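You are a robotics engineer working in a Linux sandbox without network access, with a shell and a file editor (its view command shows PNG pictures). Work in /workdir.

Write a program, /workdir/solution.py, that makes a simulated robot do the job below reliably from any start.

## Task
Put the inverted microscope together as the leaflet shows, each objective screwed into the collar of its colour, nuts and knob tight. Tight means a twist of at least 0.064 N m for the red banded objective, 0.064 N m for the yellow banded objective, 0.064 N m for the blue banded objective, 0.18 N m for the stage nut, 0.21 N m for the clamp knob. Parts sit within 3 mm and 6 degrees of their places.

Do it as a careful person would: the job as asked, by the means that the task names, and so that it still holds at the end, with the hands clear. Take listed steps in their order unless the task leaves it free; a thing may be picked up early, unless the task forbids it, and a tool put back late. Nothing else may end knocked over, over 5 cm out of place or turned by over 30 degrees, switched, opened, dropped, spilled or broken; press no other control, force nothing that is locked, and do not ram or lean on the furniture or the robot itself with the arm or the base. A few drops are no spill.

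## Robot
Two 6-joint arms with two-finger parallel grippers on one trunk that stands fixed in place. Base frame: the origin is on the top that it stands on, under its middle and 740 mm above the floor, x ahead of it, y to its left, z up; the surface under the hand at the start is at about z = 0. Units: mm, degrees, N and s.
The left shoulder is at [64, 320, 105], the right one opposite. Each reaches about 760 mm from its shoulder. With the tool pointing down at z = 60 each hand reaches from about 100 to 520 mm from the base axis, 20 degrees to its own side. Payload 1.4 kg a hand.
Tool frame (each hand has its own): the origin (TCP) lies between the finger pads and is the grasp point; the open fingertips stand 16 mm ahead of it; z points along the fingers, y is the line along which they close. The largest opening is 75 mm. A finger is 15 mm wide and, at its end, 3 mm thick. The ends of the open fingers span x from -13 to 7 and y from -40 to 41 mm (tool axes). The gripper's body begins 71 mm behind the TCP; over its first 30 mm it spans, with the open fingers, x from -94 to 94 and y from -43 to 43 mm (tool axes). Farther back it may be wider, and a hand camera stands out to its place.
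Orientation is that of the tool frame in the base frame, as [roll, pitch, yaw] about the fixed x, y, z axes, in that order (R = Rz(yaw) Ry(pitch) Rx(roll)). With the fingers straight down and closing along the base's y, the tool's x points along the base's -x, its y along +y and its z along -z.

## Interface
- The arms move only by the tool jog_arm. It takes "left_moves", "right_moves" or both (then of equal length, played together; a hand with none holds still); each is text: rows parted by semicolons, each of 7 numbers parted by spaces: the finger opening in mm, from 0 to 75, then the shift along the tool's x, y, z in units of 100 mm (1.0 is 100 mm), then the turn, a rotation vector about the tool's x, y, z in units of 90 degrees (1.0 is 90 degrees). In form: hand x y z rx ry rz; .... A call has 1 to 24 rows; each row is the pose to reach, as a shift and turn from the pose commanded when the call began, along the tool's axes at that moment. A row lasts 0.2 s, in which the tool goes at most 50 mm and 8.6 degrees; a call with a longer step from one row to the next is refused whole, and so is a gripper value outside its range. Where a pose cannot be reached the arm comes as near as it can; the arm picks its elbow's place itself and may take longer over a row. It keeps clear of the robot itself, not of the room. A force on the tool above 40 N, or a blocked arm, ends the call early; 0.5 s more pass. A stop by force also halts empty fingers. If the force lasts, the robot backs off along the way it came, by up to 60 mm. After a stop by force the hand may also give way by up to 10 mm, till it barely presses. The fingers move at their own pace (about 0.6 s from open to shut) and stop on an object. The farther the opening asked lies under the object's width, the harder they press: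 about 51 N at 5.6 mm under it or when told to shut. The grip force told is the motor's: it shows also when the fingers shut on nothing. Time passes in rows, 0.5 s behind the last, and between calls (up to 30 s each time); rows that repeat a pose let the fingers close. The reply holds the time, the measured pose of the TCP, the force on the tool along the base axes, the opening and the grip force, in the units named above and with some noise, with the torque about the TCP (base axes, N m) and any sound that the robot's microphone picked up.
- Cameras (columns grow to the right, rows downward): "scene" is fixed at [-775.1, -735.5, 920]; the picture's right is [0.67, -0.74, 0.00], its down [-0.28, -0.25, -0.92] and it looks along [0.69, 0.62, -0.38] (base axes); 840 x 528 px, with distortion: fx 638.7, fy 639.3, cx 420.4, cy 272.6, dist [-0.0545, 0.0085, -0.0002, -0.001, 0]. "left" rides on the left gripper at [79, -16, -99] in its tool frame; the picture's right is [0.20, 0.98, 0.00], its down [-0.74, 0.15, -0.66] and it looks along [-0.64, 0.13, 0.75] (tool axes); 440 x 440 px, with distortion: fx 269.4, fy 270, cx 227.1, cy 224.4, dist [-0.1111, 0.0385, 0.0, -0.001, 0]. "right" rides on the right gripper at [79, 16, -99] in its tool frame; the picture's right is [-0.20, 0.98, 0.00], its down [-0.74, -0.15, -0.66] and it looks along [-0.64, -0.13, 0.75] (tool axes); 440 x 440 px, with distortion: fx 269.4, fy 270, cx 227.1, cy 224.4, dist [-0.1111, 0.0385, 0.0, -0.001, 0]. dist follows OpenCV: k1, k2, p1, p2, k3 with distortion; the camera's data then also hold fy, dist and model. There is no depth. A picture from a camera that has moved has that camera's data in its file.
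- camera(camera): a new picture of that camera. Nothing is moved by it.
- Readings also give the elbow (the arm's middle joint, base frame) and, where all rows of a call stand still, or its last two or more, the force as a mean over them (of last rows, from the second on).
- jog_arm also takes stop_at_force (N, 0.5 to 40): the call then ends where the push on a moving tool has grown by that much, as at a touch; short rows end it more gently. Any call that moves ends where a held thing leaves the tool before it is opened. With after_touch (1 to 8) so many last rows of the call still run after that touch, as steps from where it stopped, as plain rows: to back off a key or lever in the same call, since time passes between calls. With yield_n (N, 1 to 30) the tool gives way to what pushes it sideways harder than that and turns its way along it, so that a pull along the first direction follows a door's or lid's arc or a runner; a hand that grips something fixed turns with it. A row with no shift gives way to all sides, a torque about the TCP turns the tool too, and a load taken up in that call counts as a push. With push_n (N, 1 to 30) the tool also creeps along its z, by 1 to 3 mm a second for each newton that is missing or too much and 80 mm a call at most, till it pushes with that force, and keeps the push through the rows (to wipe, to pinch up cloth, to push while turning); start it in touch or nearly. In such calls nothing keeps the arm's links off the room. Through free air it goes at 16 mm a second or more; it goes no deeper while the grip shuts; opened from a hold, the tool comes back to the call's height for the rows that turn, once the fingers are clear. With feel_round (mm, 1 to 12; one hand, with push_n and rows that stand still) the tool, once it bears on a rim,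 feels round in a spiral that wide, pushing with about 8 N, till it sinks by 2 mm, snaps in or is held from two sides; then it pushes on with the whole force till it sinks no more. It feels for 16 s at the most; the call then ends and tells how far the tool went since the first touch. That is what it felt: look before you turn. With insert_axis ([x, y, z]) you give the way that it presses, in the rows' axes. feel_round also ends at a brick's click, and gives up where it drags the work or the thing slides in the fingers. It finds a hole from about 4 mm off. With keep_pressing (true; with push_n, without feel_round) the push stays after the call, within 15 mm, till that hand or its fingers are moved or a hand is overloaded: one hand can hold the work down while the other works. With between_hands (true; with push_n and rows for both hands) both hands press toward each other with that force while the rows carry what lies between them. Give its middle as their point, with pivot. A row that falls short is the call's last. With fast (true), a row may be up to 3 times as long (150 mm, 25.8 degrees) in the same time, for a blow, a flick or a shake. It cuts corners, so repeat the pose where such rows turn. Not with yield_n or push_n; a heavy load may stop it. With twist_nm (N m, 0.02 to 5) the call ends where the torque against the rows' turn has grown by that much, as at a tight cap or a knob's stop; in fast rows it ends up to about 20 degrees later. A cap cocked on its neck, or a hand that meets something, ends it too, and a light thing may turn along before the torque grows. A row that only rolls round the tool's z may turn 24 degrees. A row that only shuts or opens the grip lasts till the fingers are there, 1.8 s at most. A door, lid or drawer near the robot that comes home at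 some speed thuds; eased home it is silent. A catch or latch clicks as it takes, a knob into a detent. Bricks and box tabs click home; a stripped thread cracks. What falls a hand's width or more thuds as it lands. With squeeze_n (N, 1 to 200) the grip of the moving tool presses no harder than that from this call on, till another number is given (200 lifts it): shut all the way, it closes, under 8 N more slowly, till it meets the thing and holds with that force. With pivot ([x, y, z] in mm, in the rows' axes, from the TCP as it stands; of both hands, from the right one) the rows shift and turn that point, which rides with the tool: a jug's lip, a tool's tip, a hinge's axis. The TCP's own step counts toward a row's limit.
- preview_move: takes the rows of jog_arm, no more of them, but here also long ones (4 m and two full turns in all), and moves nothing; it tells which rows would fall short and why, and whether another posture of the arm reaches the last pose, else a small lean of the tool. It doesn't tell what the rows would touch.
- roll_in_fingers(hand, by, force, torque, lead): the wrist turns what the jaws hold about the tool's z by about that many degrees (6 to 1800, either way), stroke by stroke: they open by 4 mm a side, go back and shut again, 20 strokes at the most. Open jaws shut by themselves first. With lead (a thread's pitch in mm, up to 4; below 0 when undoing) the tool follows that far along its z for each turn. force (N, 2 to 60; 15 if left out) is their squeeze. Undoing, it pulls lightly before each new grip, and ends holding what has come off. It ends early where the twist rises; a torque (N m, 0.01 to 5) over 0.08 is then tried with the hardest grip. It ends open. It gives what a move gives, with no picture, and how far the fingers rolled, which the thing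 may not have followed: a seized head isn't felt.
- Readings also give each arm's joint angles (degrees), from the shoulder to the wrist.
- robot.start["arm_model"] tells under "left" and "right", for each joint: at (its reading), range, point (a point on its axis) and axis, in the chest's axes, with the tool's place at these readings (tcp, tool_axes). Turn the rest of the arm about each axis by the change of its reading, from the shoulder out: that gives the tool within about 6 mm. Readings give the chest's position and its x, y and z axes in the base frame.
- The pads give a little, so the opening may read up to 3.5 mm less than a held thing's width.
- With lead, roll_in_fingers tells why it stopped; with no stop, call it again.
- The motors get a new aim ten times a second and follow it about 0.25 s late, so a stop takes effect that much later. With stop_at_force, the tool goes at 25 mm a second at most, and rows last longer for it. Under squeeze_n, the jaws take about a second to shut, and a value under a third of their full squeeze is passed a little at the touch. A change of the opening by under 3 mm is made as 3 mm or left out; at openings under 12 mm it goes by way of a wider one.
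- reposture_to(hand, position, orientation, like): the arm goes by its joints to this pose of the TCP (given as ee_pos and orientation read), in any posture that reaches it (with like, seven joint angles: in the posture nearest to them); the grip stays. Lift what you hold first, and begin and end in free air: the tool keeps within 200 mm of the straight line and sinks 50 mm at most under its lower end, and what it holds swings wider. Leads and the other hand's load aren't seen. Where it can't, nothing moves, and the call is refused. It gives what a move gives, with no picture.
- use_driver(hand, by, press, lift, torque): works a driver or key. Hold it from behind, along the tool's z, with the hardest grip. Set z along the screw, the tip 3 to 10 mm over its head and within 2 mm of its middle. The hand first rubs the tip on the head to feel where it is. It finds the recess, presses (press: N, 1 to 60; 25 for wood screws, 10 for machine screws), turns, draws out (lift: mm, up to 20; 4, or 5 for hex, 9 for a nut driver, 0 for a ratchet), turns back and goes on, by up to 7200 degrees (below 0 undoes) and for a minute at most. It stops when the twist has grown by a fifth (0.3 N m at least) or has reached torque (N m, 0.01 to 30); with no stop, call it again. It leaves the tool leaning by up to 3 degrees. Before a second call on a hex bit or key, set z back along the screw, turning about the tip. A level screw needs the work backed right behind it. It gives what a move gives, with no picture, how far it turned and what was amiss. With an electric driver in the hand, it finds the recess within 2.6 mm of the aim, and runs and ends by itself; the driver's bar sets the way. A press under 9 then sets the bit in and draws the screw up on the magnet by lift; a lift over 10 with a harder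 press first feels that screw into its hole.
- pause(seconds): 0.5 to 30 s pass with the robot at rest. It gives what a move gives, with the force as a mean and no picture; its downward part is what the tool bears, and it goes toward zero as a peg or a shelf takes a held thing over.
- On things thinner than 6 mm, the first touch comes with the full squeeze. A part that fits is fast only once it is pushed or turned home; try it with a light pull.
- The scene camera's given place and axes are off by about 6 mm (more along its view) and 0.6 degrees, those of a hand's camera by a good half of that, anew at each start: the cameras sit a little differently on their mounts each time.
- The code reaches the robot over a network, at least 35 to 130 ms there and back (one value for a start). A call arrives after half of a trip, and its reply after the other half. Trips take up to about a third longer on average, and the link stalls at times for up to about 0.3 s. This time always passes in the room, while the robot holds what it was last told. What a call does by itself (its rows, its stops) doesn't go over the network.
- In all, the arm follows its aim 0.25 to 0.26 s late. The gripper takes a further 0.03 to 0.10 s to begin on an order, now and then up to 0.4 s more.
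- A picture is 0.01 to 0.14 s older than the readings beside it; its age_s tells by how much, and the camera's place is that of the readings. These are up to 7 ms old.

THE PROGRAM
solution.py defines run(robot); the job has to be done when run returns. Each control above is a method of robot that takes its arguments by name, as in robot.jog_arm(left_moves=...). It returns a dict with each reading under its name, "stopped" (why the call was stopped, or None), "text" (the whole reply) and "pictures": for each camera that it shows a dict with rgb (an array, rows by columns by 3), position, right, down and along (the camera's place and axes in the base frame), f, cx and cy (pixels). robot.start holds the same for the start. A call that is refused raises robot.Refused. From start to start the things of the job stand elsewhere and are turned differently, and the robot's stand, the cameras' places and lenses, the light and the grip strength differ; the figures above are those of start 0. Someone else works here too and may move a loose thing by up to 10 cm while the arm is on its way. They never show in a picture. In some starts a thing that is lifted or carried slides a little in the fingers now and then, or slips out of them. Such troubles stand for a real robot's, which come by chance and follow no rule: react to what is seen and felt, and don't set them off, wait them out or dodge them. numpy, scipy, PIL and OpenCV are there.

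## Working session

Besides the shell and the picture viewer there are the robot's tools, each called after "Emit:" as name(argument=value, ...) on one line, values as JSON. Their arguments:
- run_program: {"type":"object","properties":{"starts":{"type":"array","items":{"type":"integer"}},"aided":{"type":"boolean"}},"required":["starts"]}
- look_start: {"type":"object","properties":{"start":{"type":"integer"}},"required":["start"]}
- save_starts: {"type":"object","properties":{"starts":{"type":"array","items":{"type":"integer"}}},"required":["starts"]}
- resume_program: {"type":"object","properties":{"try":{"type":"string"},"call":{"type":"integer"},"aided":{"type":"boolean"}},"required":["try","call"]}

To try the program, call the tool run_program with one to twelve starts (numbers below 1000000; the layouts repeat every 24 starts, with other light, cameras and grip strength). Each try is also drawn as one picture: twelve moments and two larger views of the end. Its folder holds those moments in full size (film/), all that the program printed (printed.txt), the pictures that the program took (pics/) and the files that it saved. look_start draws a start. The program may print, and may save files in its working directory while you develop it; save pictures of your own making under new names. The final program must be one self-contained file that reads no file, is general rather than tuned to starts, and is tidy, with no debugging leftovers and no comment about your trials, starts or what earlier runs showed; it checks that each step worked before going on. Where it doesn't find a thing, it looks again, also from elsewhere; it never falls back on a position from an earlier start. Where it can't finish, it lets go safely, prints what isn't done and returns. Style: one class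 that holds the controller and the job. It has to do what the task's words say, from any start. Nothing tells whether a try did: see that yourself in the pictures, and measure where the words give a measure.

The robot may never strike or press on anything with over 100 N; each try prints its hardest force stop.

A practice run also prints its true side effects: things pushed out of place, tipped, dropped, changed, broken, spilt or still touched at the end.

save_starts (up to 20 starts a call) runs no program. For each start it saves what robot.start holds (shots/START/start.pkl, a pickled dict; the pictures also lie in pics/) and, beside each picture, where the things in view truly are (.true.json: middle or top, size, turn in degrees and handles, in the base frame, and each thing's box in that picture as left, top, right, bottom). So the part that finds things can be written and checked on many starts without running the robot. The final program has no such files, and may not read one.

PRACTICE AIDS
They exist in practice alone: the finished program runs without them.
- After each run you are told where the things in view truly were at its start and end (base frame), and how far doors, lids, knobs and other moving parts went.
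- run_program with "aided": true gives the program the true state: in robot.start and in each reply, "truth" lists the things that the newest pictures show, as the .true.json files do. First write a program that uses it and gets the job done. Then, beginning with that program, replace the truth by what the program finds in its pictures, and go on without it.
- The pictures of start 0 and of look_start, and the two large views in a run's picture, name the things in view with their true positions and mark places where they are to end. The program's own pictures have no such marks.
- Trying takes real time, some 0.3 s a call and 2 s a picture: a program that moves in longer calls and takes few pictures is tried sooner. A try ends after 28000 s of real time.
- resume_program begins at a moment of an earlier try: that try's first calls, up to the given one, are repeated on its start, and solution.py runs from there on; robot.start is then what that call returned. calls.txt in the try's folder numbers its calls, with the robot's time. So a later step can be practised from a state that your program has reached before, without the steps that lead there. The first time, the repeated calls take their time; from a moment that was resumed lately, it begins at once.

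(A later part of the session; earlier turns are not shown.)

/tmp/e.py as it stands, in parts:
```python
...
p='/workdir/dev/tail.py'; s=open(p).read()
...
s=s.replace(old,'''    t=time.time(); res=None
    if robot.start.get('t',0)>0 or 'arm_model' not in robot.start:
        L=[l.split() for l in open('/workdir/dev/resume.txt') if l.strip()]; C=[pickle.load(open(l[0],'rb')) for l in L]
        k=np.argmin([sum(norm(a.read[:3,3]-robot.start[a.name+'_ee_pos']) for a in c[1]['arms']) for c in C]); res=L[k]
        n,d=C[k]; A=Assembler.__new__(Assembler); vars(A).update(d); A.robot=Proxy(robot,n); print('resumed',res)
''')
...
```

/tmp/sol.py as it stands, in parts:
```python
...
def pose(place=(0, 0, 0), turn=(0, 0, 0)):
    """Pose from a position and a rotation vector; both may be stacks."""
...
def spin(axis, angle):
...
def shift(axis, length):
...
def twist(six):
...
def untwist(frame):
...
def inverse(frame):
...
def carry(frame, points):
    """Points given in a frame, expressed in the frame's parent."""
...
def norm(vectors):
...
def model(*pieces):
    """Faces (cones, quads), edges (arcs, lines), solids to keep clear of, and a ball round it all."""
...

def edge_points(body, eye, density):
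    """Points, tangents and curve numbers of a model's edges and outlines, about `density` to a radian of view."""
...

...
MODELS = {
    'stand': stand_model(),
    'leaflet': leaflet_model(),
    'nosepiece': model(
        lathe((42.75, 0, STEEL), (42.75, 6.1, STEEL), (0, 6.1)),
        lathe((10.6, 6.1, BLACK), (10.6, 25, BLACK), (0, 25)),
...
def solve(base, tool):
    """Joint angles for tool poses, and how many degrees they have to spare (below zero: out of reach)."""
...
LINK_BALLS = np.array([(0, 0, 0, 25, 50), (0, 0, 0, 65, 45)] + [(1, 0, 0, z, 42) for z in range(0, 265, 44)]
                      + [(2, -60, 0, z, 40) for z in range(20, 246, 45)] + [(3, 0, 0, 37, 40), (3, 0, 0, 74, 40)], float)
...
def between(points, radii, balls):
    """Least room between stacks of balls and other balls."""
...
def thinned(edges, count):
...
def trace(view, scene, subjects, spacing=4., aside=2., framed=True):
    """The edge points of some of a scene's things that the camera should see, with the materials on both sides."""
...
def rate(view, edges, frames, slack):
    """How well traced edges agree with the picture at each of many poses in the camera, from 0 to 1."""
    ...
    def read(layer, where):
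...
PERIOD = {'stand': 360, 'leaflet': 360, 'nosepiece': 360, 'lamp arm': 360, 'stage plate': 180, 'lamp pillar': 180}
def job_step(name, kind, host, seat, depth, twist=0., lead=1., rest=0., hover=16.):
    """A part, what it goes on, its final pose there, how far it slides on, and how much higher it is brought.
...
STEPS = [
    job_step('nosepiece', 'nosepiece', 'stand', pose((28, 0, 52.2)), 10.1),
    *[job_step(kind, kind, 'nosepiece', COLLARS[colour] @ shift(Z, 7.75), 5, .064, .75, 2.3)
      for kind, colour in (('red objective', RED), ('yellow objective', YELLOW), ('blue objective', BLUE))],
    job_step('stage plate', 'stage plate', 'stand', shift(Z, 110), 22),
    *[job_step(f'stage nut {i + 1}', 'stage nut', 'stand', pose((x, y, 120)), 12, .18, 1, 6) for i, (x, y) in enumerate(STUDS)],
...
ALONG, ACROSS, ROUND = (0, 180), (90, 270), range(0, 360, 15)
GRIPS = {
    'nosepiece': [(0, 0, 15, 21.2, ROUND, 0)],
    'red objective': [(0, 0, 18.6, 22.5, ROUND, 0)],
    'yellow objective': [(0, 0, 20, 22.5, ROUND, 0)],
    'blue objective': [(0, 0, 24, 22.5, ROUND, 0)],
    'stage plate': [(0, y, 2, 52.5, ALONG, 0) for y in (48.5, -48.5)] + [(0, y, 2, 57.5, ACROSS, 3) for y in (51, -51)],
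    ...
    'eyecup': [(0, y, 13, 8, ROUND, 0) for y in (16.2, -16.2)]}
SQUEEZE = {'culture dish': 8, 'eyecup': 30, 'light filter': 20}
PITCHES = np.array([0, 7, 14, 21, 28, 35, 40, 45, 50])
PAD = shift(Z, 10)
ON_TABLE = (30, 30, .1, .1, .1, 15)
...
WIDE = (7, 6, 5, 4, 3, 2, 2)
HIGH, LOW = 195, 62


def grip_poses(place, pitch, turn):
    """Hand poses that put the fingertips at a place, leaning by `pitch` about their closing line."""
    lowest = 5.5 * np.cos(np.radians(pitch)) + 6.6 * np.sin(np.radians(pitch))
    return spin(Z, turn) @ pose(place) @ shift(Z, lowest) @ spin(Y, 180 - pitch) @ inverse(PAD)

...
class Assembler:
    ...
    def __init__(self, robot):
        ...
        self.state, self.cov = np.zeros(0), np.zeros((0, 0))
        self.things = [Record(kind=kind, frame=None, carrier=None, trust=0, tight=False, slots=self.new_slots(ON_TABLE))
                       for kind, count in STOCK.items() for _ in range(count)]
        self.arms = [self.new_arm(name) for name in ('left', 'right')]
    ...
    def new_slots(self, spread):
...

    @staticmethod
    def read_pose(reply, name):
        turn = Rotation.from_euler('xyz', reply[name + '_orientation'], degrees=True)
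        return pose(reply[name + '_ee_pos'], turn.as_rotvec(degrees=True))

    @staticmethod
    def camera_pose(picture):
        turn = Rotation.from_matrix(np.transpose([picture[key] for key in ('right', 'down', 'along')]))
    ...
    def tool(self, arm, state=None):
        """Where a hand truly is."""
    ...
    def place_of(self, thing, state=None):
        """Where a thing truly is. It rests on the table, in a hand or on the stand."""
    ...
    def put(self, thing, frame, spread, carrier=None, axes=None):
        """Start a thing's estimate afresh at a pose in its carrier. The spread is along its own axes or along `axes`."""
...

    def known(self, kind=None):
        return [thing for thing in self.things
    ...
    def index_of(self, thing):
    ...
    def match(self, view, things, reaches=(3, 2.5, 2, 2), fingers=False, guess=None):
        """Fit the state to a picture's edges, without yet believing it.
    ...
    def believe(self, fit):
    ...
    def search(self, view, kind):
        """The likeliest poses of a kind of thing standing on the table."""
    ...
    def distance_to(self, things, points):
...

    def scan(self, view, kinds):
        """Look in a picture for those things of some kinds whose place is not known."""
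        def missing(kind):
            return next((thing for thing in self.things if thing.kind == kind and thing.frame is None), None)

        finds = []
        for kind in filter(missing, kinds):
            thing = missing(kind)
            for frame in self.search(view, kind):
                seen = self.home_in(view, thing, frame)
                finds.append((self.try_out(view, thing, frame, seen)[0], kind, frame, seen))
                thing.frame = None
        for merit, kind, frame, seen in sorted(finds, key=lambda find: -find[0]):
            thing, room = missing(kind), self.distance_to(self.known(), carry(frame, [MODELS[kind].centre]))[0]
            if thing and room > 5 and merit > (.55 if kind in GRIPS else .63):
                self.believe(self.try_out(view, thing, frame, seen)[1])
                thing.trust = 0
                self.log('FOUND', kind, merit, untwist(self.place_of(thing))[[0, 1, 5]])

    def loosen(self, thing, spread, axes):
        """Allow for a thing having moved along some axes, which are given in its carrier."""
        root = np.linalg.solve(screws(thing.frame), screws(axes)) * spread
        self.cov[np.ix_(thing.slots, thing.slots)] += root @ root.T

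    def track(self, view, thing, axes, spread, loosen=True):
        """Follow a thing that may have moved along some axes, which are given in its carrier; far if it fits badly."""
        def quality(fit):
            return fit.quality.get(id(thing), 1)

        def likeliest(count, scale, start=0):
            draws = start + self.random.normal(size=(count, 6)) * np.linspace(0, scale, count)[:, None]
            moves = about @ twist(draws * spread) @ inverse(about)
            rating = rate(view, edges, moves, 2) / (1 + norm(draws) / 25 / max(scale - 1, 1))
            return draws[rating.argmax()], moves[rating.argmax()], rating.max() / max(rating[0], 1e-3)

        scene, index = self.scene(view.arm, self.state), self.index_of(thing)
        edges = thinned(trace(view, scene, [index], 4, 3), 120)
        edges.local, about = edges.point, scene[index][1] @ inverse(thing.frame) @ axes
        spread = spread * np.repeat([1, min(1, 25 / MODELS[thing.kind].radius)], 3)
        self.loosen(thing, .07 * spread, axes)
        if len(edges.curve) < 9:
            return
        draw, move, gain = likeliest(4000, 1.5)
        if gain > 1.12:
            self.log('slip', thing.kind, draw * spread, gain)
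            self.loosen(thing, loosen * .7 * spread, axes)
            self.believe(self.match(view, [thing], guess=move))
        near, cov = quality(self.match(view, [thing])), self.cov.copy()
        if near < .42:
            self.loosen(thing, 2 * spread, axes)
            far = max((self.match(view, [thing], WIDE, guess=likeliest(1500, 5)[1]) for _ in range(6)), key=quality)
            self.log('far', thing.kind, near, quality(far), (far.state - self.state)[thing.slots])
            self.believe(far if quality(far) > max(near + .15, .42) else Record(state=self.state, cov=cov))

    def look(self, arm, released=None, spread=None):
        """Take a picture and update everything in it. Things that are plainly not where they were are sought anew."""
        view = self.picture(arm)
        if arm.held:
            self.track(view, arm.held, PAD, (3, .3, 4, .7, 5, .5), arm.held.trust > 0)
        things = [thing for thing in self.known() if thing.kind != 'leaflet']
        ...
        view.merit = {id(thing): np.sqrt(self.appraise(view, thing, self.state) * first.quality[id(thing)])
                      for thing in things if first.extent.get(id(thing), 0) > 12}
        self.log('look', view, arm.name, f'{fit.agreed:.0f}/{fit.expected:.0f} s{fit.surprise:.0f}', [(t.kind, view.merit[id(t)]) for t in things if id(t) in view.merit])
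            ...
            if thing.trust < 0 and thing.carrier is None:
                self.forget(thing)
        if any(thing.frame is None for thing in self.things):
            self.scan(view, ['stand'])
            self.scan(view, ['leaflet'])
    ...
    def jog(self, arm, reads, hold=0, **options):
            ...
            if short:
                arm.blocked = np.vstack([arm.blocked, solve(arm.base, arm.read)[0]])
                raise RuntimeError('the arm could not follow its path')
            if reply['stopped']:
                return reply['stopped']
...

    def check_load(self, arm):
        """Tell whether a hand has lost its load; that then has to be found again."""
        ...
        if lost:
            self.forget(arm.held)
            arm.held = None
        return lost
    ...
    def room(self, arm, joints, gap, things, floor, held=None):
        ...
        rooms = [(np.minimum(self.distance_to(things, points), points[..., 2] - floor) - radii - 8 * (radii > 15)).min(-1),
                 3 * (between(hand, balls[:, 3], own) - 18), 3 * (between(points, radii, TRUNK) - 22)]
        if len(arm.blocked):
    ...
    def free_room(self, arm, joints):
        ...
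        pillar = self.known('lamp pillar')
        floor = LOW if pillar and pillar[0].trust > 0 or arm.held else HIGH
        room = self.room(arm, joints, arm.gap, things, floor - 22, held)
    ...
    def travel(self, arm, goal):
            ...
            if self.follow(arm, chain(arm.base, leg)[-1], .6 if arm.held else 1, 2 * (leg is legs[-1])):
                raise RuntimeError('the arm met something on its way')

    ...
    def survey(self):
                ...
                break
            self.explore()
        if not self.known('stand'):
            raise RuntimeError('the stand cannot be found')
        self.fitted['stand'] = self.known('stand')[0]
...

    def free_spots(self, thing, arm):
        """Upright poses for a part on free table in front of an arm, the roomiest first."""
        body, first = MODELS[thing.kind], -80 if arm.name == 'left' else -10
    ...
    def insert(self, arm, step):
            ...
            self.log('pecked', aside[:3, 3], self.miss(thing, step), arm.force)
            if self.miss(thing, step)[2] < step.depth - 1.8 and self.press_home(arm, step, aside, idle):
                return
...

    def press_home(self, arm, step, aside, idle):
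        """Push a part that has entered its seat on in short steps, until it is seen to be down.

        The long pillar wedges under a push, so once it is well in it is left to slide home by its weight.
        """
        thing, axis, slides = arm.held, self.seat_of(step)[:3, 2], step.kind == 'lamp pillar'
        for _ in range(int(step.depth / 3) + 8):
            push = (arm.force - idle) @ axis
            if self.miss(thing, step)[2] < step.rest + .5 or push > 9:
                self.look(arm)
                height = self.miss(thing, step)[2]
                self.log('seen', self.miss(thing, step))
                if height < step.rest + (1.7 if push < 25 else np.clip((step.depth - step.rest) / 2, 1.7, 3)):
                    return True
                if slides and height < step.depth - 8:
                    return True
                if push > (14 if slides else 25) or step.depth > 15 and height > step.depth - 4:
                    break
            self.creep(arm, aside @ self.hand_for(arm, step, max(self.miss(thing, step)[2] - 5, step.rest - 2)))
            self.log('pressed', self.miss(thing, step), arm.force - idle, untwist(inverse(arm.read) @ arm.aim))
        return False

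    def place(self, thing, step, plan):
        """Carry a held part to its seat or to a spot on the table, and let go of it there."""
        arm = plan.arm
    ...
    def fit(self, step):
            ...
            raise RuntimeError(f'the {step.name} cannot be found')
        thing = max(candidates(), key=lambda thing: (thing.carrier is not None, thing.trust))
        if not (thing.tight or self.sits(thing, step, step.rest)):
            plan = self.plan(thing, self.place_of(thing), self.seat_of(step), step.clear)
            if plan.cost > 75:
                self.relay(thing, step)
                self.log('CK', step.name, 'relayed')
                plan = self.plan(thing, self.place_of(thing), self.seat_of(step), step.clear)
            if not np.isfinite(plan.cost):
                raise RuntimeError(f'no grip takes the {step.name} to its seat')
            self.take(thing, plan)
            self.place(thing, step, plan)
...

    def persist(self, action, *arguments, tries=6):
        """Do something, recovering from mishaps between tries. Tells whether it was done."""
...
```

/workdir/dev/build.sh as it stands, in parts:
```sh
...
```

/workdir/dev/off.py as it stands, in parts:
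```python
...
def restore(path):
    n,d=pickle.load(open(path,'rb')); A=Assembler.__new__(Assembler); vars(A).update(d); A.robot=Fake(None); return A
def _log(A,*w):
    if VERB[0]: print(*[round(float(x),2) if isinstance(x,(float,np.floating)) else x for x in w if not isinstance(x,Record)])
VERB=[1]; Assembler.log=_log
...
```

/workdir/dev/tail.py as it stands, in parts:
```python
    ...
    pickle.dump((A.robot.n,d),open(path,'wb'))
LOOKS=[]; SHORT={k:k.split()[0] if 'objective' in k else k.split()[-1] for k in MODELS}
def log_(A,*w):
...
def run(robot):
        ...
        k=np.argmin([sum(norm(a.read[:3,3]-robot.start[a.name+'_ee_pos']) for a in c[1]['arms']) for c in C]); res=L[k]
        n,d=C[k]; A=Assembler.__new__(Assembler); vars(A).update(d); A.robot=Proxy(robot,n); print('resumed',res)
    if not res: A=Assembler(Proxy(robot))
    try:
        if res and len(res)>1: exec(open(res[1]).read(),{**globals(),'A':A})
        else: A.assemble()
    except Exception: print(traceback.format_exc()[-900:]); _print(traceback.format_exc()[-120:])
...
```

```bash
cd /workdir; cp -r src src_032; cat > dev/p1.py <<'E'
from ed import *
sub('b',"""for thing in things if first.extent.get(id(thing), 0) > 12}""","""for thing in things if first.extent.get(id(thing), 0) > (120 if thing.kind == 'stand' else 12)}""")
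sub('c',"""                 3 * (between(hand""","""                 (self.distance_to(things, links[..., 4:9, :]) - LINK_BALLS[4:9, 4] - 8).min(-1),
                 3 * (between(hand""")
sub('c',"""floor = LOW if pillar and pillar[0].trust > 0 or arm.held else HIGH""","""floor = LOW if self.known('stand') and (arm.held or pillar and pillar[0].trust > 0) else HIGH""")
sub('c',"""                raise RuntimeError('the arm met something on its way')""","""                self.shun(arm, 'the arm met something on its way')""")
sub('c',"""                arm.blocked = np.vstack([arm.blocked, solve(arm.base, arm.read)[0]])
                raise RuntimeError('the arm could not follow its path')
""","""                self.shun(arm, 'the arm could not follow its path')
""")
sub('c',"""    def check_load(self, arm):""","""    @staticmethod
    def shun(arm, trouble):
        \"\"\"Give up a move, and keep away from the arm's present posture from now on.\"\"\"
        arm.blocked = np.vstack([arm.blocked, solve(arm.base, arm.read)[0]])
        raise RuntimeError(trouble)

    def check_load(self, arm):""")
redef('b','track','''
    def track(self, view, thing, axes, spread, loosen=True):
        """Follow a thing that may have moved along some axes, which are given in its carrier; far if it fits badly."""
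        def quality(fit):
            return fit.quality.get(id(thing), 1)

        def merit(fit):
            return quality(fit) * self.appraise(view, thing, fit.state)

        def likeliest(count, scale):
            draws = self.random.normal(size=(count, 6)) * np.linspace(0, scale, count)[:, None]
            moves = about @ twist(draws * spread) @ inverse(about)
            rating = rate(view, edges, moves, 2) / (1 + norm(draws) / 25 / max(scale - 1, 1))
            return moves[rating.argmax()], rating.max() / max(rating[0], 1e-3)

        scene, index = self.scene(view.arm, self.state), self.index_of(thing)
        edges = thinned(trace(view, scene, [index], 4, 3), 120)
        edges.local, about = edges.point, scene[index][1] @ inverse(thing.frame) @ axes
        levers = norm(np.cross(carry(inverse(about), edges.point)[:, None], np.eye(3))).max(0, initial=30)
        spread = spread * np.r_[1, 1, 1, 30 / levers]
        self.loosen(thing, .07 * spread, axes)
        if len(edges.curve) < 9:
            return
        move, gain = likeliest(4000, 1.5)
        if gain > 1.12:
            self.log('slip', thing.kind, untwist(inverse(about) @ move @ about), gain)
            self.loosen(thing, loosen * .7 * spread, axes)
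            self.believe(self.match(view, [thing], guess=move))
        near, cov = self.match(view, [thing]), self.cov.copy()
        if quality(near) < .45:
            self.loosen(thing, 2 * spread, axes)
            far = max((self.match(view, [thing], WIDE, guess=likeliest(1500, 5)[0]) for _ in range(6)), key=merit)
            self.log('far', thing.kind, quality(near), quality(far), merit(near), merit(far), (far.state - self.state)[thing.slots])
            self.believe(far if merit(far) > max(1.5 * merit(near), .2) else Record(state=self.state, cov=cov))
''')
redef('d','press_home','''
    def press_home(self, arm, step, aside, idle):
        """Push a part that has entered its seat on in short steps, until it is seen to be down.

        Nothing that is wedged is forced. The long pillar, once it is well in, is left to slide home by its weight.
        """
        thing, axis = arm.held, self.seat_of(step)[:3, 2]
        for _ in range(int(step.depth / 3) + 8):
            push = (arm.force - idle) @ axis
            if self.miss(thing, step)[2] < step.rest + .5 or push > 9:
                merit, miss = self.look(arm).merit.get(id(thing), .5), self.miss(thing, step)
                self.log('seen', self.miss(thing, step))
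                if merit < .3 or step.depth > 15 and miss[2] > step.depth - 8:
                    break
                if miss[2] < step.rest + (1.7 if push < 25 else np.clip((step.depth - step.rest) / 2, 1.7, 3)):
                    return True
                if step.kind == 'lamp pillar':
                    return True
                if push > 25 or norm(miss[3:5]) > 4:
                    break
            self.creep(arm, aside @ self.hand_for(arm, step, max(self.miss(thing, step)[2] - 5, step.rest - 2)))
            self.log('pressed', self.miss(thing, step), arm.force - idle, untwist(inverse(arm.read) @ arm.aim))
        return False
''')
E
cd dev; python3 p1.py; cd ..; cat > dev/t19.py <<'E'
from off import *
A=restore('/workdir/runs/032_start4/ck/573.pkl'); st=[s for s in STEPS if s.name=='lamp arm'][0]; ims=[]
for n in (575,580,582,584,586,588,590):
    arm=feed(A,'032_start4',n); v=A.look(arm); print('   miss',A.miss(arm.held,st))
    if n in (582,586,590): ims.append(overlay(A,v,1.2,box=(60,40,400,300)))
save('/workdir/v/a.png',ims,3)
E
cd dev; python3 t19.py; grep -E "seen \[" ../runs/032_start*/log.txt | grep -v "  seen" | awk '{print}' | python3 -c "
import sys,re
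import numpy as np
for l in sys.stdin:
    v=np.array([float(x) for x in re.findall(r'seen \[(.*)\]',l)[0].split()])
    if np.hypot(*v[3:5])>2.5: print(l.strip()[12:])"
```

```text
look left 267/382 s16 [('stage plate', np.float64(0.6807797218877792)), ('dish ring', np.float64(0.7513350506570022)), ('lamp pillar', np.float64(0.5563867564871635)), ('lamp arm', np.float64(0.6949749898824824))]
   miss [-2.76 -0.79 27.76  0.01  0.63  0.63]
look left 206/357 s41 [('stage plate', np.float64(0.6900192403219335)), ('dish ring', np.float64(0.6703453464775351)), ('lamp pillar', np.float64(0.5368694406943922)), ('lamp arm', np.float64(0.586184711323553))]
   miss [-0.18  1.95 15.34 -0.28 -0.51 -0.11]
slip lamp arm [-0.24  0.02 -3.14  0.07  5.13 -0.04] 1.2
look left 227/350 s37 [('stage plate', np.float64(0.6195584322994253)), ('dish ring', np.float64(0.716703682985558)), ('lamp pillar', np.float64(0.5094741417538399)), ('lamp arm', np.float64(0.6745032960423821))]
   miss [-0.33  0.28 14.19 -7.06 -0.21 -0.4 ]
look left 204/354 s60 [('stage plate', np.float64(0.8016247639062631)), ('dish ring', np.float64(0.7908882978904136)), ('lamp pillar', np.float64(0.5667610541500606)), ('lamp arm', np.float64(0.5062188217358262))]
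   miss [-0.67  0.94 15.6  -7.28 -1.97 -0.22]
far lamp arm 0.13 0.29 0.03 0.09 [ 0.27 -3.98  2.11 -5.64  0.21 -0.06]
look left 83/152 s39 [('stage plate', np.float64(0.5388978757508037)), ('dish ring', np.float64(0.7460525002354643)), ('lamp pillar', np.float64(0.4806459291705245)), ('lamp arm', np.float64(0.21146229006297973))]
   miss [ 1.02  6.69 11.89 -6.08 -1.33 -0.31]
slip lamp arm [ 1.23 -0.05  2.8  -0.   -2.11  0.05] 1.3
far lamp arm 0.28 0.31 0.08 0.1 [ 0.02 12.39 -2.81  2.44  0.44  0.22]
look left 87/176 s11 [('stage plate', np.float64(0.5434991712260919)), ('dish ring', np.float64(0.682951628736859)), ('lamp pillar', np.float64(0.4336493364128066)), ('lamp arm', np.float64(0.28214199012030494))]
   miss [ 1.59  9.17  7.38 -6.01 -1.33  0.47]
slip lamp arm [-5.93  0.38  2.31  0.02 -7.58  0.13] 1.14
far lamp arm 0.21 0.18 0.05 0.06 [-0.04  5.07  0.96 -0.03 -0.43 -0.2 ]
look left 84/178 s37 [('stage plate', np.float64(0.5390067104390351)), ('lamp pillar', np.float64(0.4123378538299405)), ('lamp arm', np.float64(0.23424088225241757))]
   miss [ 1.75  9.87  6.73 -6.19 -1.49  0.26]
start13/log.txt:[405 881s] seen [ 0.49 -0.54 10.52 -2.05 -3.89 -0.  ]
start13/log.txt:[407 886s] seen [ 2.06 -2.26  9.27 -4.82 -7.2   0.  ]
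start14/log.txt:[516 1113s] seen [ 0.14 -8.71 17.51 -8.09  0.05 -0.22]
start4/log.txt:[580 1202s] seen [-0.26  0.72 14.85 -4.33 -0.46  0.05]
start5/log.txt:[480 1034s] seen [-0.48 -0.32 -0.51  3.2   0.36 -0.  ]
start6/log.txt:[875 1763s] seen [-0.05  0.37  7.03  2.66 -7.28 -0.  ]
start6/log.txt:[900 1806s] seen [  1.47  -0.77   2.21 -10.71  -9.79   0.  ]
start6/log.txt:[904 1817s] seen [-0.51  0.08  1.24 -0.5   6.42  0.  ]
start9/log.txt:[879 1803s] seen [-0.26 -0.49  1.04  1.04 -2.63 -0.  ]
```

View /workdir/v/a.png

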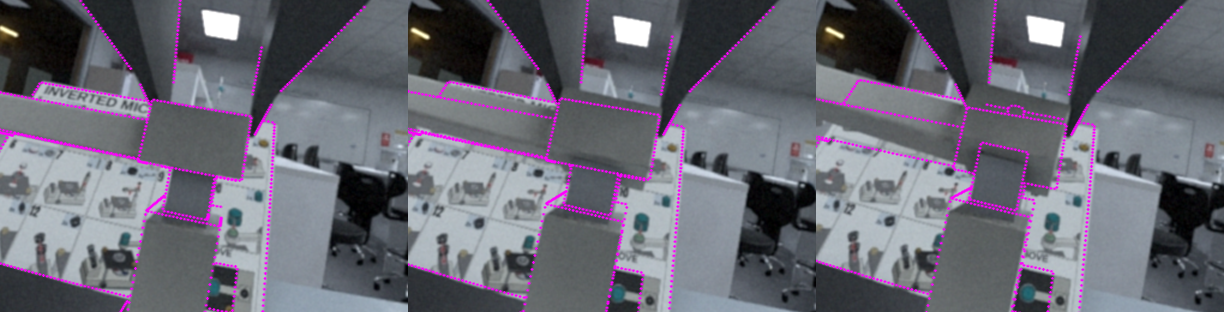

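```bash
cd /workdir; grep -n "def shun" src/c_move.py; grep -n "norm(miss\[3:5\])" src/d_job.py; grep -n "\.kind" src/b_see.py src/c_move.py src/d_job.py | grep -v "MODELS\[[a-z.]*kind\]" | cut -c1-190
```

```text
36:    def shun(arm, trouble):
172:                if push > 25 or norm(miss[3:5]) > 4:
src/b_see.py:138:            raise RuntimeError(f'the {thing.kind} is not where it was')
src/b_see.py:177:                if kind in (None, thing.kind) and all(link.frame is not None for link in self.ancestry(thing))]
src/b_see.py:371:        fit = self.match(view, [thing], (4, 3, 2, 2) if thing.kind in GRIPS else WIDE, guess=guess)
src/b_see.py:377:            return next((thing for thing in self.things if thing.kind == kind and thing.frame is None), None)
src/b_see.py:422:            self.log('slip', thing.kind, untwist(inverse(about) @ move @ about), gain)
src/b_see.py:429:            self.log('far', thing.kind, quality(near), quality(far), merit(near), merit(far), (far.state - self.state)[thing.slots])
src/b_see.py:437:        things = [thing for thing in self.known() if thing.kind != 'leaflet']
src/b_see.py:447:                      for thing in things if first.extent.get(id(thing), 0) > (120 if thing.kind == 'stand' else 12)}
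src/b_see.py:448:        self.log('look', view, arm.name, f'{fit.agreed:.0f}/{fit.expected:.0f} s{fit.surprise:.0f}', [(t.kind, view.merit[id(t)]) for t in things if id(t) in view.merit])
src/b_see.py:464:        self.log('forget', thing.kind)
src/c_move.py:106:        if arm.held and arm.held.kind == 'culture dish':
src/c_move.py:113:        upright = arm.held is not None and arm.held.kind == 'culture dish'
src/c_move.py:220:                  if thing.trust < 1 and thing.carrier is None and thing.kind != 'leaflet']
src/c_move.py:245:            if all(thing.frame is not None and (thing.trust > 0 or thing.kind == 'leaflet' or count > 12) for thing in self.things):
src/d_job.py:24:            for x, y, tip, width, turns, handicap in GRIPS[thing.kind]:
src/d_job.py:38:        x, y, tip, width, turns, _ = GRIPS[thing.kind][0]
src/d_job.py:69:            raise RuntimeError(f'the {thing.kind} has been moved')
src/d_job.py:88:                    raise RuntimeError(f'the fingers met something beside the {thing.kind}')
src/d_job.py:98:        self.log('plan', thing.kind, arm.name, 'cost', plan.cost, 'pitch', plan.pitch, 'width', plan.width, self.joints_for(arm, self.place_of(thing) @ plan.grip)[0].round())
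src/d_job.py:100:        self.set_fingers(arm, 0, SQUEEZE.get(thing.kind, 200))
src/d_job.py:104:            raise RuntimeError(f'the fingers missed the {thing.kind}')
src/d_job.py:121:        return untwist(offset @ spin(Z, -idle_turn(thing.kind, offset)))
src/d_job.py:127:        return seat @ pose(height * Z, idle_turn(step.kind, offset) * Z) @ inverse(in_hand)
src/d_job.py:170:                if step.kind == 'lamp pillar':
src/d_job.py:197:        seated, lean = step.seat @ pose(height * Z, turn * Z), LEAN.get(thing.kind, .25)
src/d_job.py:200:            lean = LEAN.get(link.kind, .1) / 2
src/d_job.py:243:        start = spin(Z, idle_turn(step.kind, inverse(self.seat_of(step)) @ self.place_of(thing))) @ plan.grip
src/d_job.py:250:            return stopped, (60 - idle_turn(step.kind, offset)) % 360 - 60
src/d_job.py:297:        self.place(thing, job_step(step.name, step.kind, None, spots[best], 0), plans[best])
src/d_job.py:302:            return [thing for thing in self.known(step.kind) if not any(thing is done for done in self.fitted.values())]
src/d_job.py:333:            raise RuntimeError(f'there is no place to put the {thing.kind} down')
src/d_job.py:335:        self.place(thing, job_step(thing.kind, thing.kind, None, spot, 0), Record(arm=arm, width=arm.width, seated=grip))
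```

```bash
cd /workdir; cat > dev/p2.py <<'E'
from ed import *
sub('d',"if push > 25 or norm(miss[3:5]) > 4:","if push > 25 or norm(miss[3:5]) > 4 and step.kind != 'eyecup':")
sub('a','''def edge_points(body''','''def moved(body, frame):
    """A model after a rigid move."""
    def turned(rows, offset=0):
        return (rows.reshape(-1, 3) @ frame[:3, :3].T + offset).reshape(rows.shape)

    cones, quads, arcs, solids, origin = body.cones, body.quads, body.arcs, body.solids, frame[:3, 3]
    return model(dict(cones=np.c_[turned(cones[:, :3], origin), turned(cones[:, 3:6]), cones[:, 6:]],
                      quads=np.c_[turned(quads[:, :12], origin), quads[:, 12:]],
                      arcs=np.c_[turned(arcs[:, :3], origin), turned(arcs[:, 3:])], lines=turned(body.lines, origin),
                      solids=np.c_[(solids[:, :12].reshape(-1, 3, 4) @ inverse(frame)).reshape(-1, 12), solids[:, 12:]]))


def edge_points(body''')
sub('b','''def grip_poses(place, pitch, turn):
    """Hand poses that put the fingertips at a place, leaning by `pitch` about their closing line."""
    lowest = 5.5 * np.cos(np.radians(pitch)) + 6.6 * np.sin(np.radians(pitch))
''','''# The postures in which things can rest. Each has a model of its own, the part's pose in it,
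# and the posture that is a quarter turn nearer to upright.
POSTURES = {kind: Record(part=kind, rest=np.eye(4), nearer=None) for kind in MODELS}


def add_posture(kind, part, rest, nearer, height, width, turns):
    POSTURES[kind], MODELS[kind] = Record(part=part, rest=rest, nearer=nearer), moved(MODELS[part], rest)
    GRIPS[kind] = [(0, 0, max(height - 8.5, 2), width, turns, 0)]


def on_its_side(part, along, height, width, slant=0., roll=0):
    """A lying part is gripped some way along its axis, which is at some height there and may slant."""
    kind = part + (' on its edge' if roll else ' on its side')
    rest = shift(Z, height) @ spin(Y, slant - 90) @ pose(-along * Z, roll * Z)
    add_posture(kind, part, rest, part, height, width, ALONG)
    PERIOD[kind] = 360


def upside_down(part, height, width):
    rest = shift(Z, 2 * MODELS[part].centre[2]) @ spin(Y, 180)
    add_posture(part + ' upside down', part, rest, part + ' on its side', height, width, ROUND)


for row in (('red objective', 19, 11.3, 22.5), ('yellow objective', 22, 11.3, 22.5), ('blue objective', 26, 11.3, 22.5),
            ('stage nut', 11, 13, 26), ('dish ring', 13, 29, 58), ('clamp knob', 12, 16, 32),
            ('lamp pillar', 112, 13, 32), ('lamp pillar', 112, 16, 26, 0, 90), ('condenser', 42, 20.5, 39.7, 8.9),
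            ('light filter', 11, 15.8, 31.6), ('lamp housing', 32, 24.8, 49.5), ('eyepiece', 36, 14.9, 29.7),
            ('eyecup', 17, 19.2, 38, 10.2)):
    on_its_side(*row)
for row in (('stage nut', 10.5, 26), ('dish ring', 10.5, 58), ('clamp knob', 11, 32), ('condenser', 30, 29.5),
            ('light filter', 11, 31.6), ('lamp housing', 30, 49.5), ('eyepiece', 24, 29.7), ('eyecup', 17, 32.8)):
    upside_down(*row)


def grip_poses(place, pitch, turn):
    """Hand poses that put the fingertips at a place, leaning by `pitch` about their closing line."""
    lowest = 5.5 * np.cos(np.radians(pitch)) + 6.6 * np.sin(np.radians(abs(pitch)))
''')
sub('b','''HIGH, LOW = 195, 62

''','''HIGH, LOW = 195, 62
''')
sub('b',"""SQUEEZE = {'culture dish': 8, 'eyecup': 30, 'light filter': 20}""","""SQUEEZE = {'culture dish': 8, 'eyecup': 30, 'eyecup on its side': 7, 'eyecup upside down': 7,
           'light filter': 20, 'light filter on its side': 20, 'light filter upside down': 20}""")
sub('b',"""        self.things = [Record(kind=kind, frame=None, carrier=None, trust=0, tight=False, slots=self.new_slots(ON_TABLE))
                       for kind""","""        self.things = [Record(part=kind, kind=kind, frame=None, carrier=None, trust=0, tight=False, fell=False,
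                              slots=self.new_slots(ON_TABLE))
                       for kind""")
sub('b',"""    def known(self, kind=None):""","""    def known(self, part=None):""")
sub('b',"if kind in (None, thing.kind) and","if part in (None, thing.part) and")
redef('b','scan','''
    def scan(self, view, kinds):
        """Look in a picture for those things of some kinds whose place is not known; for fallen ones in any posture."""
        def missing(kind):
            return next((thing for thing in self.things if thing.frame is None and thing.part == POSTURES[kind].part
                         and (thing.fell or thing.part == kind)), None)

        finds = []
        for kind in filter(missing, kinds):
            thing = missing(kind)
            thing.kind = kind
            for frame in self.search(view, kind):
                seen = self.home_in(view, thing, frame)
                finds.append((self.try_out(view, thing, frame, seen)[0] - .03 * (kind != thing.part), kind, frame, seen))
                thing.frame = None
        for merit, kind, frame, seen in sorted(finds, key=lambda find: -find[0]):
            thing, room = missing(kind), self.distance_to(self.known(), carry(frame, [MODELS[kind].centre]))[0]
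            if thing and room > 5 and merit > (.55 if kind in GRIPS else .63):
                thing.kind, thing.trust = kind, 0
                self.believe(self.try_out(view, thing, frame, seen)[1])
                self.log('FOUND', kind, merit, untwist(self.place_of(thing))[[0, 1, 5]], [f'{k} {m:.2f}' for m, k, *_ in finds if thing.fell and m > .45])
''')
sub('c',"""            self.forget(arm.held)
            arm.held = None""","""            self.forget(arm.held)
            arm.held.fell, arm.held = True, None""")
sub('d',"""            self.forget(thing)
            raise RuntimeError(f'the {step.name} has left its seat')""","""            self.forget(thing)
            thing.fell = True
            raise RuntimeError(f'the {step.name} has left its seat')""")
sub('d','''    def free_spots(self''','''    def plan_tipping(self, thing, start):
        """The arm and grip for a fallen part that lean halfway toward where it is to be tipped."""
        x, y, tip, width, turns, _ = GRIPS[thing.kind][0]
        pitches, posture, gap = np.array([45, 50, -40, -45]), POSTURES[thing.kind], min(width + 16, 75)
        grips, plans = grip_poses((x, y, tip), pitches[:, None], np.array(turns)), []
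        from_top = (inverse(posture.rest) @ grips)[..., 2, 2] < 0
        for arm in self.arms:
            cost = self.strain(arm, start @ grips, Z, 66, gap, self.others(thing))
            cost[~from_top & (posture.nearer == thing.part)] = np.inf
            pitch, turn = np.unravel_index(cost.argmin(), cost.shape)
            plans.append(Record(cost=cost.min(), arm=arm, grip=grips[pitch, turn], width=width, gap=gap, rise=66,
                                pitch=pitches[pitch]))
        return min(plans, key=lambda plan: plan.cost)

    def free_spots(self''')
sub('d','"""Upright poses for a part on free table','"""Poses for a part on free table')
redef('d','relay','''
    def relay(self, thing, planner):
        """The plan that a planner makes for a part. If that is awkward, the part is first moved to a better spot."""
        here = self.place_of(thing)
        direct = planner(here)
        if direct.cost > 60:
            spots = self.free_spots(thing, self.arms[0])[:180:3]
            onward = np.array([planner(spot).cost for spot in spots])
            plans = {i: self.plan(thing, here, spots[i], 16) for i in np.argsort(onward)[:16] if onward[i] < direct.cost - 10}
            best = min(plans, key=lambda i: plans[i].cost + 2 * onward[i], default=None)
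            if best is not None and plans[best].cost < direct.cost:
                self.log('relay', untwist(spots[best]), direct.cost, onward[best])
                self.take(thing, plans[best])
                self.place(thing, job_step(thing.kind, thing.kind, None, spots[best], 0), plans[best])
                self.log('CK', thing.kind, 'relayed')
                direct = planner(self.place_of(thing))
        if not np.isfinite(direct.cost):
            raise RuntimeError(f'there is no grip for the {thing.kind}')
        return direct

    def stand_up(self, thing):
        """Tip a fallen part by a quarter turn toward upright, and put it on the table again."""
        plan = self.relay(thing, lambda start: self.plan_tipping(thing, start))
        self.take(thing, plan)
        part = inverse(self.tool(plan.arm)) @ self.place_of(thing) @ POSTURES[thing.kind].rest
        thing.kind = POSTURES[thing.kind].nearer
        frames = part @ spin(Z, [0] if thing.kind == thing.part else np.arange(360)) @ inverse(POSTURES[thing.kind].rest)
        self.put(thing, frames[frames[:, 2, 2].argmin()], (1, .3, 1, .7, 2, .7), plan.arm, PAD)
        self.set_down(plan.arm)
        self.log('CK', thing.kind, 'tipped')
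''')
sub('d',"""        if not (thing.tight or self.sits(thing, step, step.rest)):
            plan = self.plan(thing, self.place_of(thing), self.seat_of(step), step.clear)
            if plan.cost > 75:
                self.relay(thing, step)
                self.log('CK', step.name, 'relayed')
                plan = self.plan(thing, self.place_of(thing), self.seat_of(step), step.clear)
            if not np.isfinite(plan.cost):
                raise RuntimeError(f'no grip takes the {step.name} to its seat')
""","""        while thing.kind != thing.part:
            self.stand_up(thing)
        if not (thing.tight or self.sits(thing, step, step.rest)):
            plan = self.relay(thing, lambda start: self.plan(thing, start, self.seat_of(step), step.clear))
""")
sub('d',"""                break
            self.explore()
        if not candidates():""","""                break
            for thing in self.things:
                thing.fell |= thing.frame is None and count > 5
            self.explore()
        if not candidates():""")
sub('d',"key=lambda thing: (thing.carrier is not None, thing.trust))","key=lambda thing: (thing.carrier is not None, thing.trust, thing.kind == thing.part))")
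sub('d',"def persist(self, action, *arguments, tries=6)","def persist(self, action, *arguments, tries=8)")
E
cd dev; python3 p2.py; cd ..
python3 - <<'E'
s=open('/workdir/dev/off.py').read()
s=s.replace("vars(A).update(d); A.robot=Fake(None); return A","vars(A).update(d); A.robot=Fake(None)\n    for t in A.things: vars(t).setdefault('part',t.kind); vars(t).setdefault('fell',False)\n    return A")
s=s.replace("if VERB[0]: print(*[round(float(x),2) if isinstance(x,(float,np.floating)) else x for","if VERB[0]: print(*[round(float(x),2) if isinstance(x,(float,np.floating)) else ' '.join(f'{k.split()[-1]}{100*m:.0f}' for k,m in x) if isinstance(x,list) and x and isinstance(x[0],tuple) else x for")
open('/workdir/dev/off.py','w').write(s)
s=open('/workdir/dev/tail.py').read()
s=s.replace("A.robot=Proxy(robot,n); print('resumed',res)","A.robot=Proxy(robot,n); print('resumed',res)\n        for th in A.things: vars(th).setdefault('part',th.kind); vars(th).setdefault('fell',False)")
s=s.replace("SHORT={k:k.split()[0] if 'objective' in k else k.split()[-1] for k in MODELS}","SHORT={k:(p.part.split()[0] if 'objective' in k else p.part.split()[-1])+('' if k==p.part else '~' if 'its' in k else '^') for k,p in POSTURES.items()}")
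open('/workdir/dev/tail.py','w').write(s)
E
dev/build.sh; grep -nE "TROUBLE|forget|FOUND eyep|left the tool" runs/032_start5/log.txt | tail -12 | cut -c1-150; grep -c . runs/032_start5/log.txt; tail -32 runs/032_start5/log.txt | grep look | cut -c1-100 | head; ls runs/032_start5/ck | sort -n | tail -8
```

```text
713:   [791] TEXT ['heard: thud', 'stopped in row 6 (left hand): the held thing left the tool; the commanded pose is now the measured one']
714:[791 1638s] forget eyepiece
715:[791 1638s] CK TROUBLE a part slipped out of the fingers
721:[797 1647s] forget eyecup
769:[853 1805s] CK TROUBLE the eyepiece 2 cannot be found
787:[874 1853s] FOUND eyepiece 0.63 [ 245.48 -628.21   -0.  ]
793:[878 1872s] forget eyepiece
794:[878 1872s] CK TROUBLE the eyepiece is not where it was
847:[935 1997s] CK TROUBLE the eyepiece 2 cannot be found
899:[992 2114s] CK TROUBLE the eyepiece 2 cannot be found
921:[1017 2162s] FOUND eyepiece 0.58 [710.13 -75.6   -0.  ]
922:[1017 2162s] CK TROUBLE no grip takes the eyepiece 2 to its seat
946
[1011 2149s] look left 192/234 s1 stand61 plate86 nut56 eyecup77 eyecup77
[1014 2156s] look left 16/17 s1 []
[1017 2162s] look left 0/0 s0 []
767.pkl
781.pkl
791.pkl
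853.pkl
878.pkl
935.pkl
992.pkl
1017.pkl
```

```bash
cd /workdir/dev; cat > t20.py <<'E'
from off import *
r='032_start5'
A=restore(f'/workdir/runs/{r}/ck/791.pkl')
for t in A.things: t.fell=t.frame is None
ims=[]
for n in [x[0] for x in replies(r) if x[1]=='camera' and x[0]>791][:7]:
    arm=feed(A,r,n); t=time.time(); v=A.look(arm); print(n,round(time.time()-t,1))
    if any(t.kind!=t.part for t in A.known()) and len(ims)<3: ims.append(overlay(A,v,1.2,box=(0,0,440,330)))
for t in A.known():
    if t.kind!=t.part: print(t.kind,untwist(A.place_of(t)),t.trust)
if ims: save('/workdir/v/a.png',ims,3)
E
python3 t20.py
```

```text
look left 346/430 s7 stand80 plate60 nut59 eyepiece71 eyecup19 eyecup86
795 3.5
look left 28/28 s1 eyecup21 eyecup90
forget eyecup
FOUND eyecup 0.87 [369.9  617.06  -0.01] []
797 3.7
look left 167/188 s8 eyepiece71 eyecup86
799 3.2
look left 27/31 s3 []
FOUND eyepiece on its side 0.72 [164.52 442.07 125.03] ['eyepiece on its side 0.72', 'eyepiece on its side 0.50']
801 3.9
look left 0/0 s0 []
803 0.6
look left 101/106 s1 eyecup85 eyecup85
805 0.4
look left 0/0 s0 []
808 0.1
eyepiece on its side [164.54 442.07  -0.03  -0.01   0.   125.02] 0
```

```bash
cd /workdir; cat > dev/e7.py <<'E'
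GROUPS=[['red objective on its side','stage nut upside down','lamp pillar on its side'],
['blue objective on its side','clamp knob upside down','condenser on its side'],
['eyecup on its side','light filter upside down','lamp pillar on its edge'],
['eyepiece on its side','dish ring upside down','lamp housing on its side'],
['yellow objective on its side','eyecup upside down','stage nut on its side'],
['condenser upside down','lamp housing upside down','light filter on its side']]
for k in range(99):
    try: os.mkdir(f'/workdir/dev/lock/{k}'); break
    except FileExistsError: pass
def lay(thing,target):
    def planner(start):
        if thing.kind==thing.part:
            along=(inverse(POSTURES[target].rest)@[0,0,GRIPS[target][0][2]+8.5,1])[2]
            at=(0,0,max(along-8.5,2)); turns=(ACROSS if 'edge' in target else ALONG) if 'pillar' in target else ROUND
        else:
            along=2*MODELS[thing.part].centre[2]-GRIPS[target][0][2]-8.5; p=POSTURES[thing.kind].rest@[0,0,along,1]
            at=(p[0],0,max(p[2]-8.5,2)); turns=ALONG
        width=GRIPS[target][0][3]; pitches=np.array([45,50,-40,-45]); gap=min(width+16,75); plans=[]
        grips=pose((at[0],0,0))@grip_poses((0,0,at[2]),pitches[:,None],np.array(turns)); from_top=(inverse(POSTURES[thing.kind].rest)@grips)[...,2,2]<0
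        rise=max(66,2*MODELS[thing.kind].centre[2]+15-at[2])
        for arm in A.arms:
            cost=A.strain(arm,start@grips,Z,rise,gap,A.others(thing))
            if thing.kind!=thing.part: cost[from_top]=np.inf
            i,j=np.unravel_index(cost.argmin(),cost.shape)
            plans.append(Record(cost=cost.min(),arm=arm,grip=grips[i,j],width=width,gap=gap,rise=rise,pitch=pitches[i]))
        return min(plans,key=lambda p:p.cost)
    plan=A.relay(thing,planner); sq=SQUEEZE.get(thing.kind)
    if target in SQUEEZE: SQUEEZE[thing.kind]=SQUEEZE[target]
    A.take(thing,plan)
    if sq: SQUEEZE[thing.kind]=sq
    part=inverse(A.tool(plan.arm))@A.place_of(thing)@POSTURES[thing.kind].rest; thing.kind=target
    frames=part@spin(Z,[0,180] if 'pillar' in target else np.arange(360))@inverse(POSTURES[target].rest)
    A.put(thing,frames[frames[:,2,2].argmin()],(1,.3,1,.7,2,.7),plan.arm,PAD); A.set_down(plan.arm); A.log('CK','laid',target)
def right_it(thing):
    for count in range(8):
        if thing.frame is not None: break
        A.explore()
    A.place_of(thing)
    while thing.kind!=thing.part: A.stand_up(thing)
if A.persist(A.survey):
  for kind in GROUPS[k%len(GROUPS)]:
    A.log('=== case',kind); part=POSTURES[kind].part; thing=A.known(part)[0]
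    for target in [part+' on its side']*('upside' in kind)+[kind]:
        if not A.persist(lay,thing,target,tries=1): A.persist(A.recover,tries=2); break
    if thing.frame is not None: A.log('laid at',thing.kind,untwist(A.place_of(thing))); A.forget(thing)
    thing.fell=True
    ok=A.persist(right_it,thing,tries=4); A.log('CK','=== result',kind,ok); A.persist(A.recover,tries=2)
A.persist(A.withdraw)
E
python3 - <<'E'
s=open('/workdir/dev/tail.py').read()
s=s.replace("        else: A.assemble()","        elif os.path.exists('/workdir/dev/script.py'): exec(open('/workdir/dev/script.py').read(),{**globals(),'A':A})\n        else: A.assemble()")
open('/workdir/dev/tail.py','w').write(s)
E
rm -rf dev/lock; mkdir dev/lock; cp dev/e7.py dev/script.py; dev/build.sh
```

```text
(no output)
```

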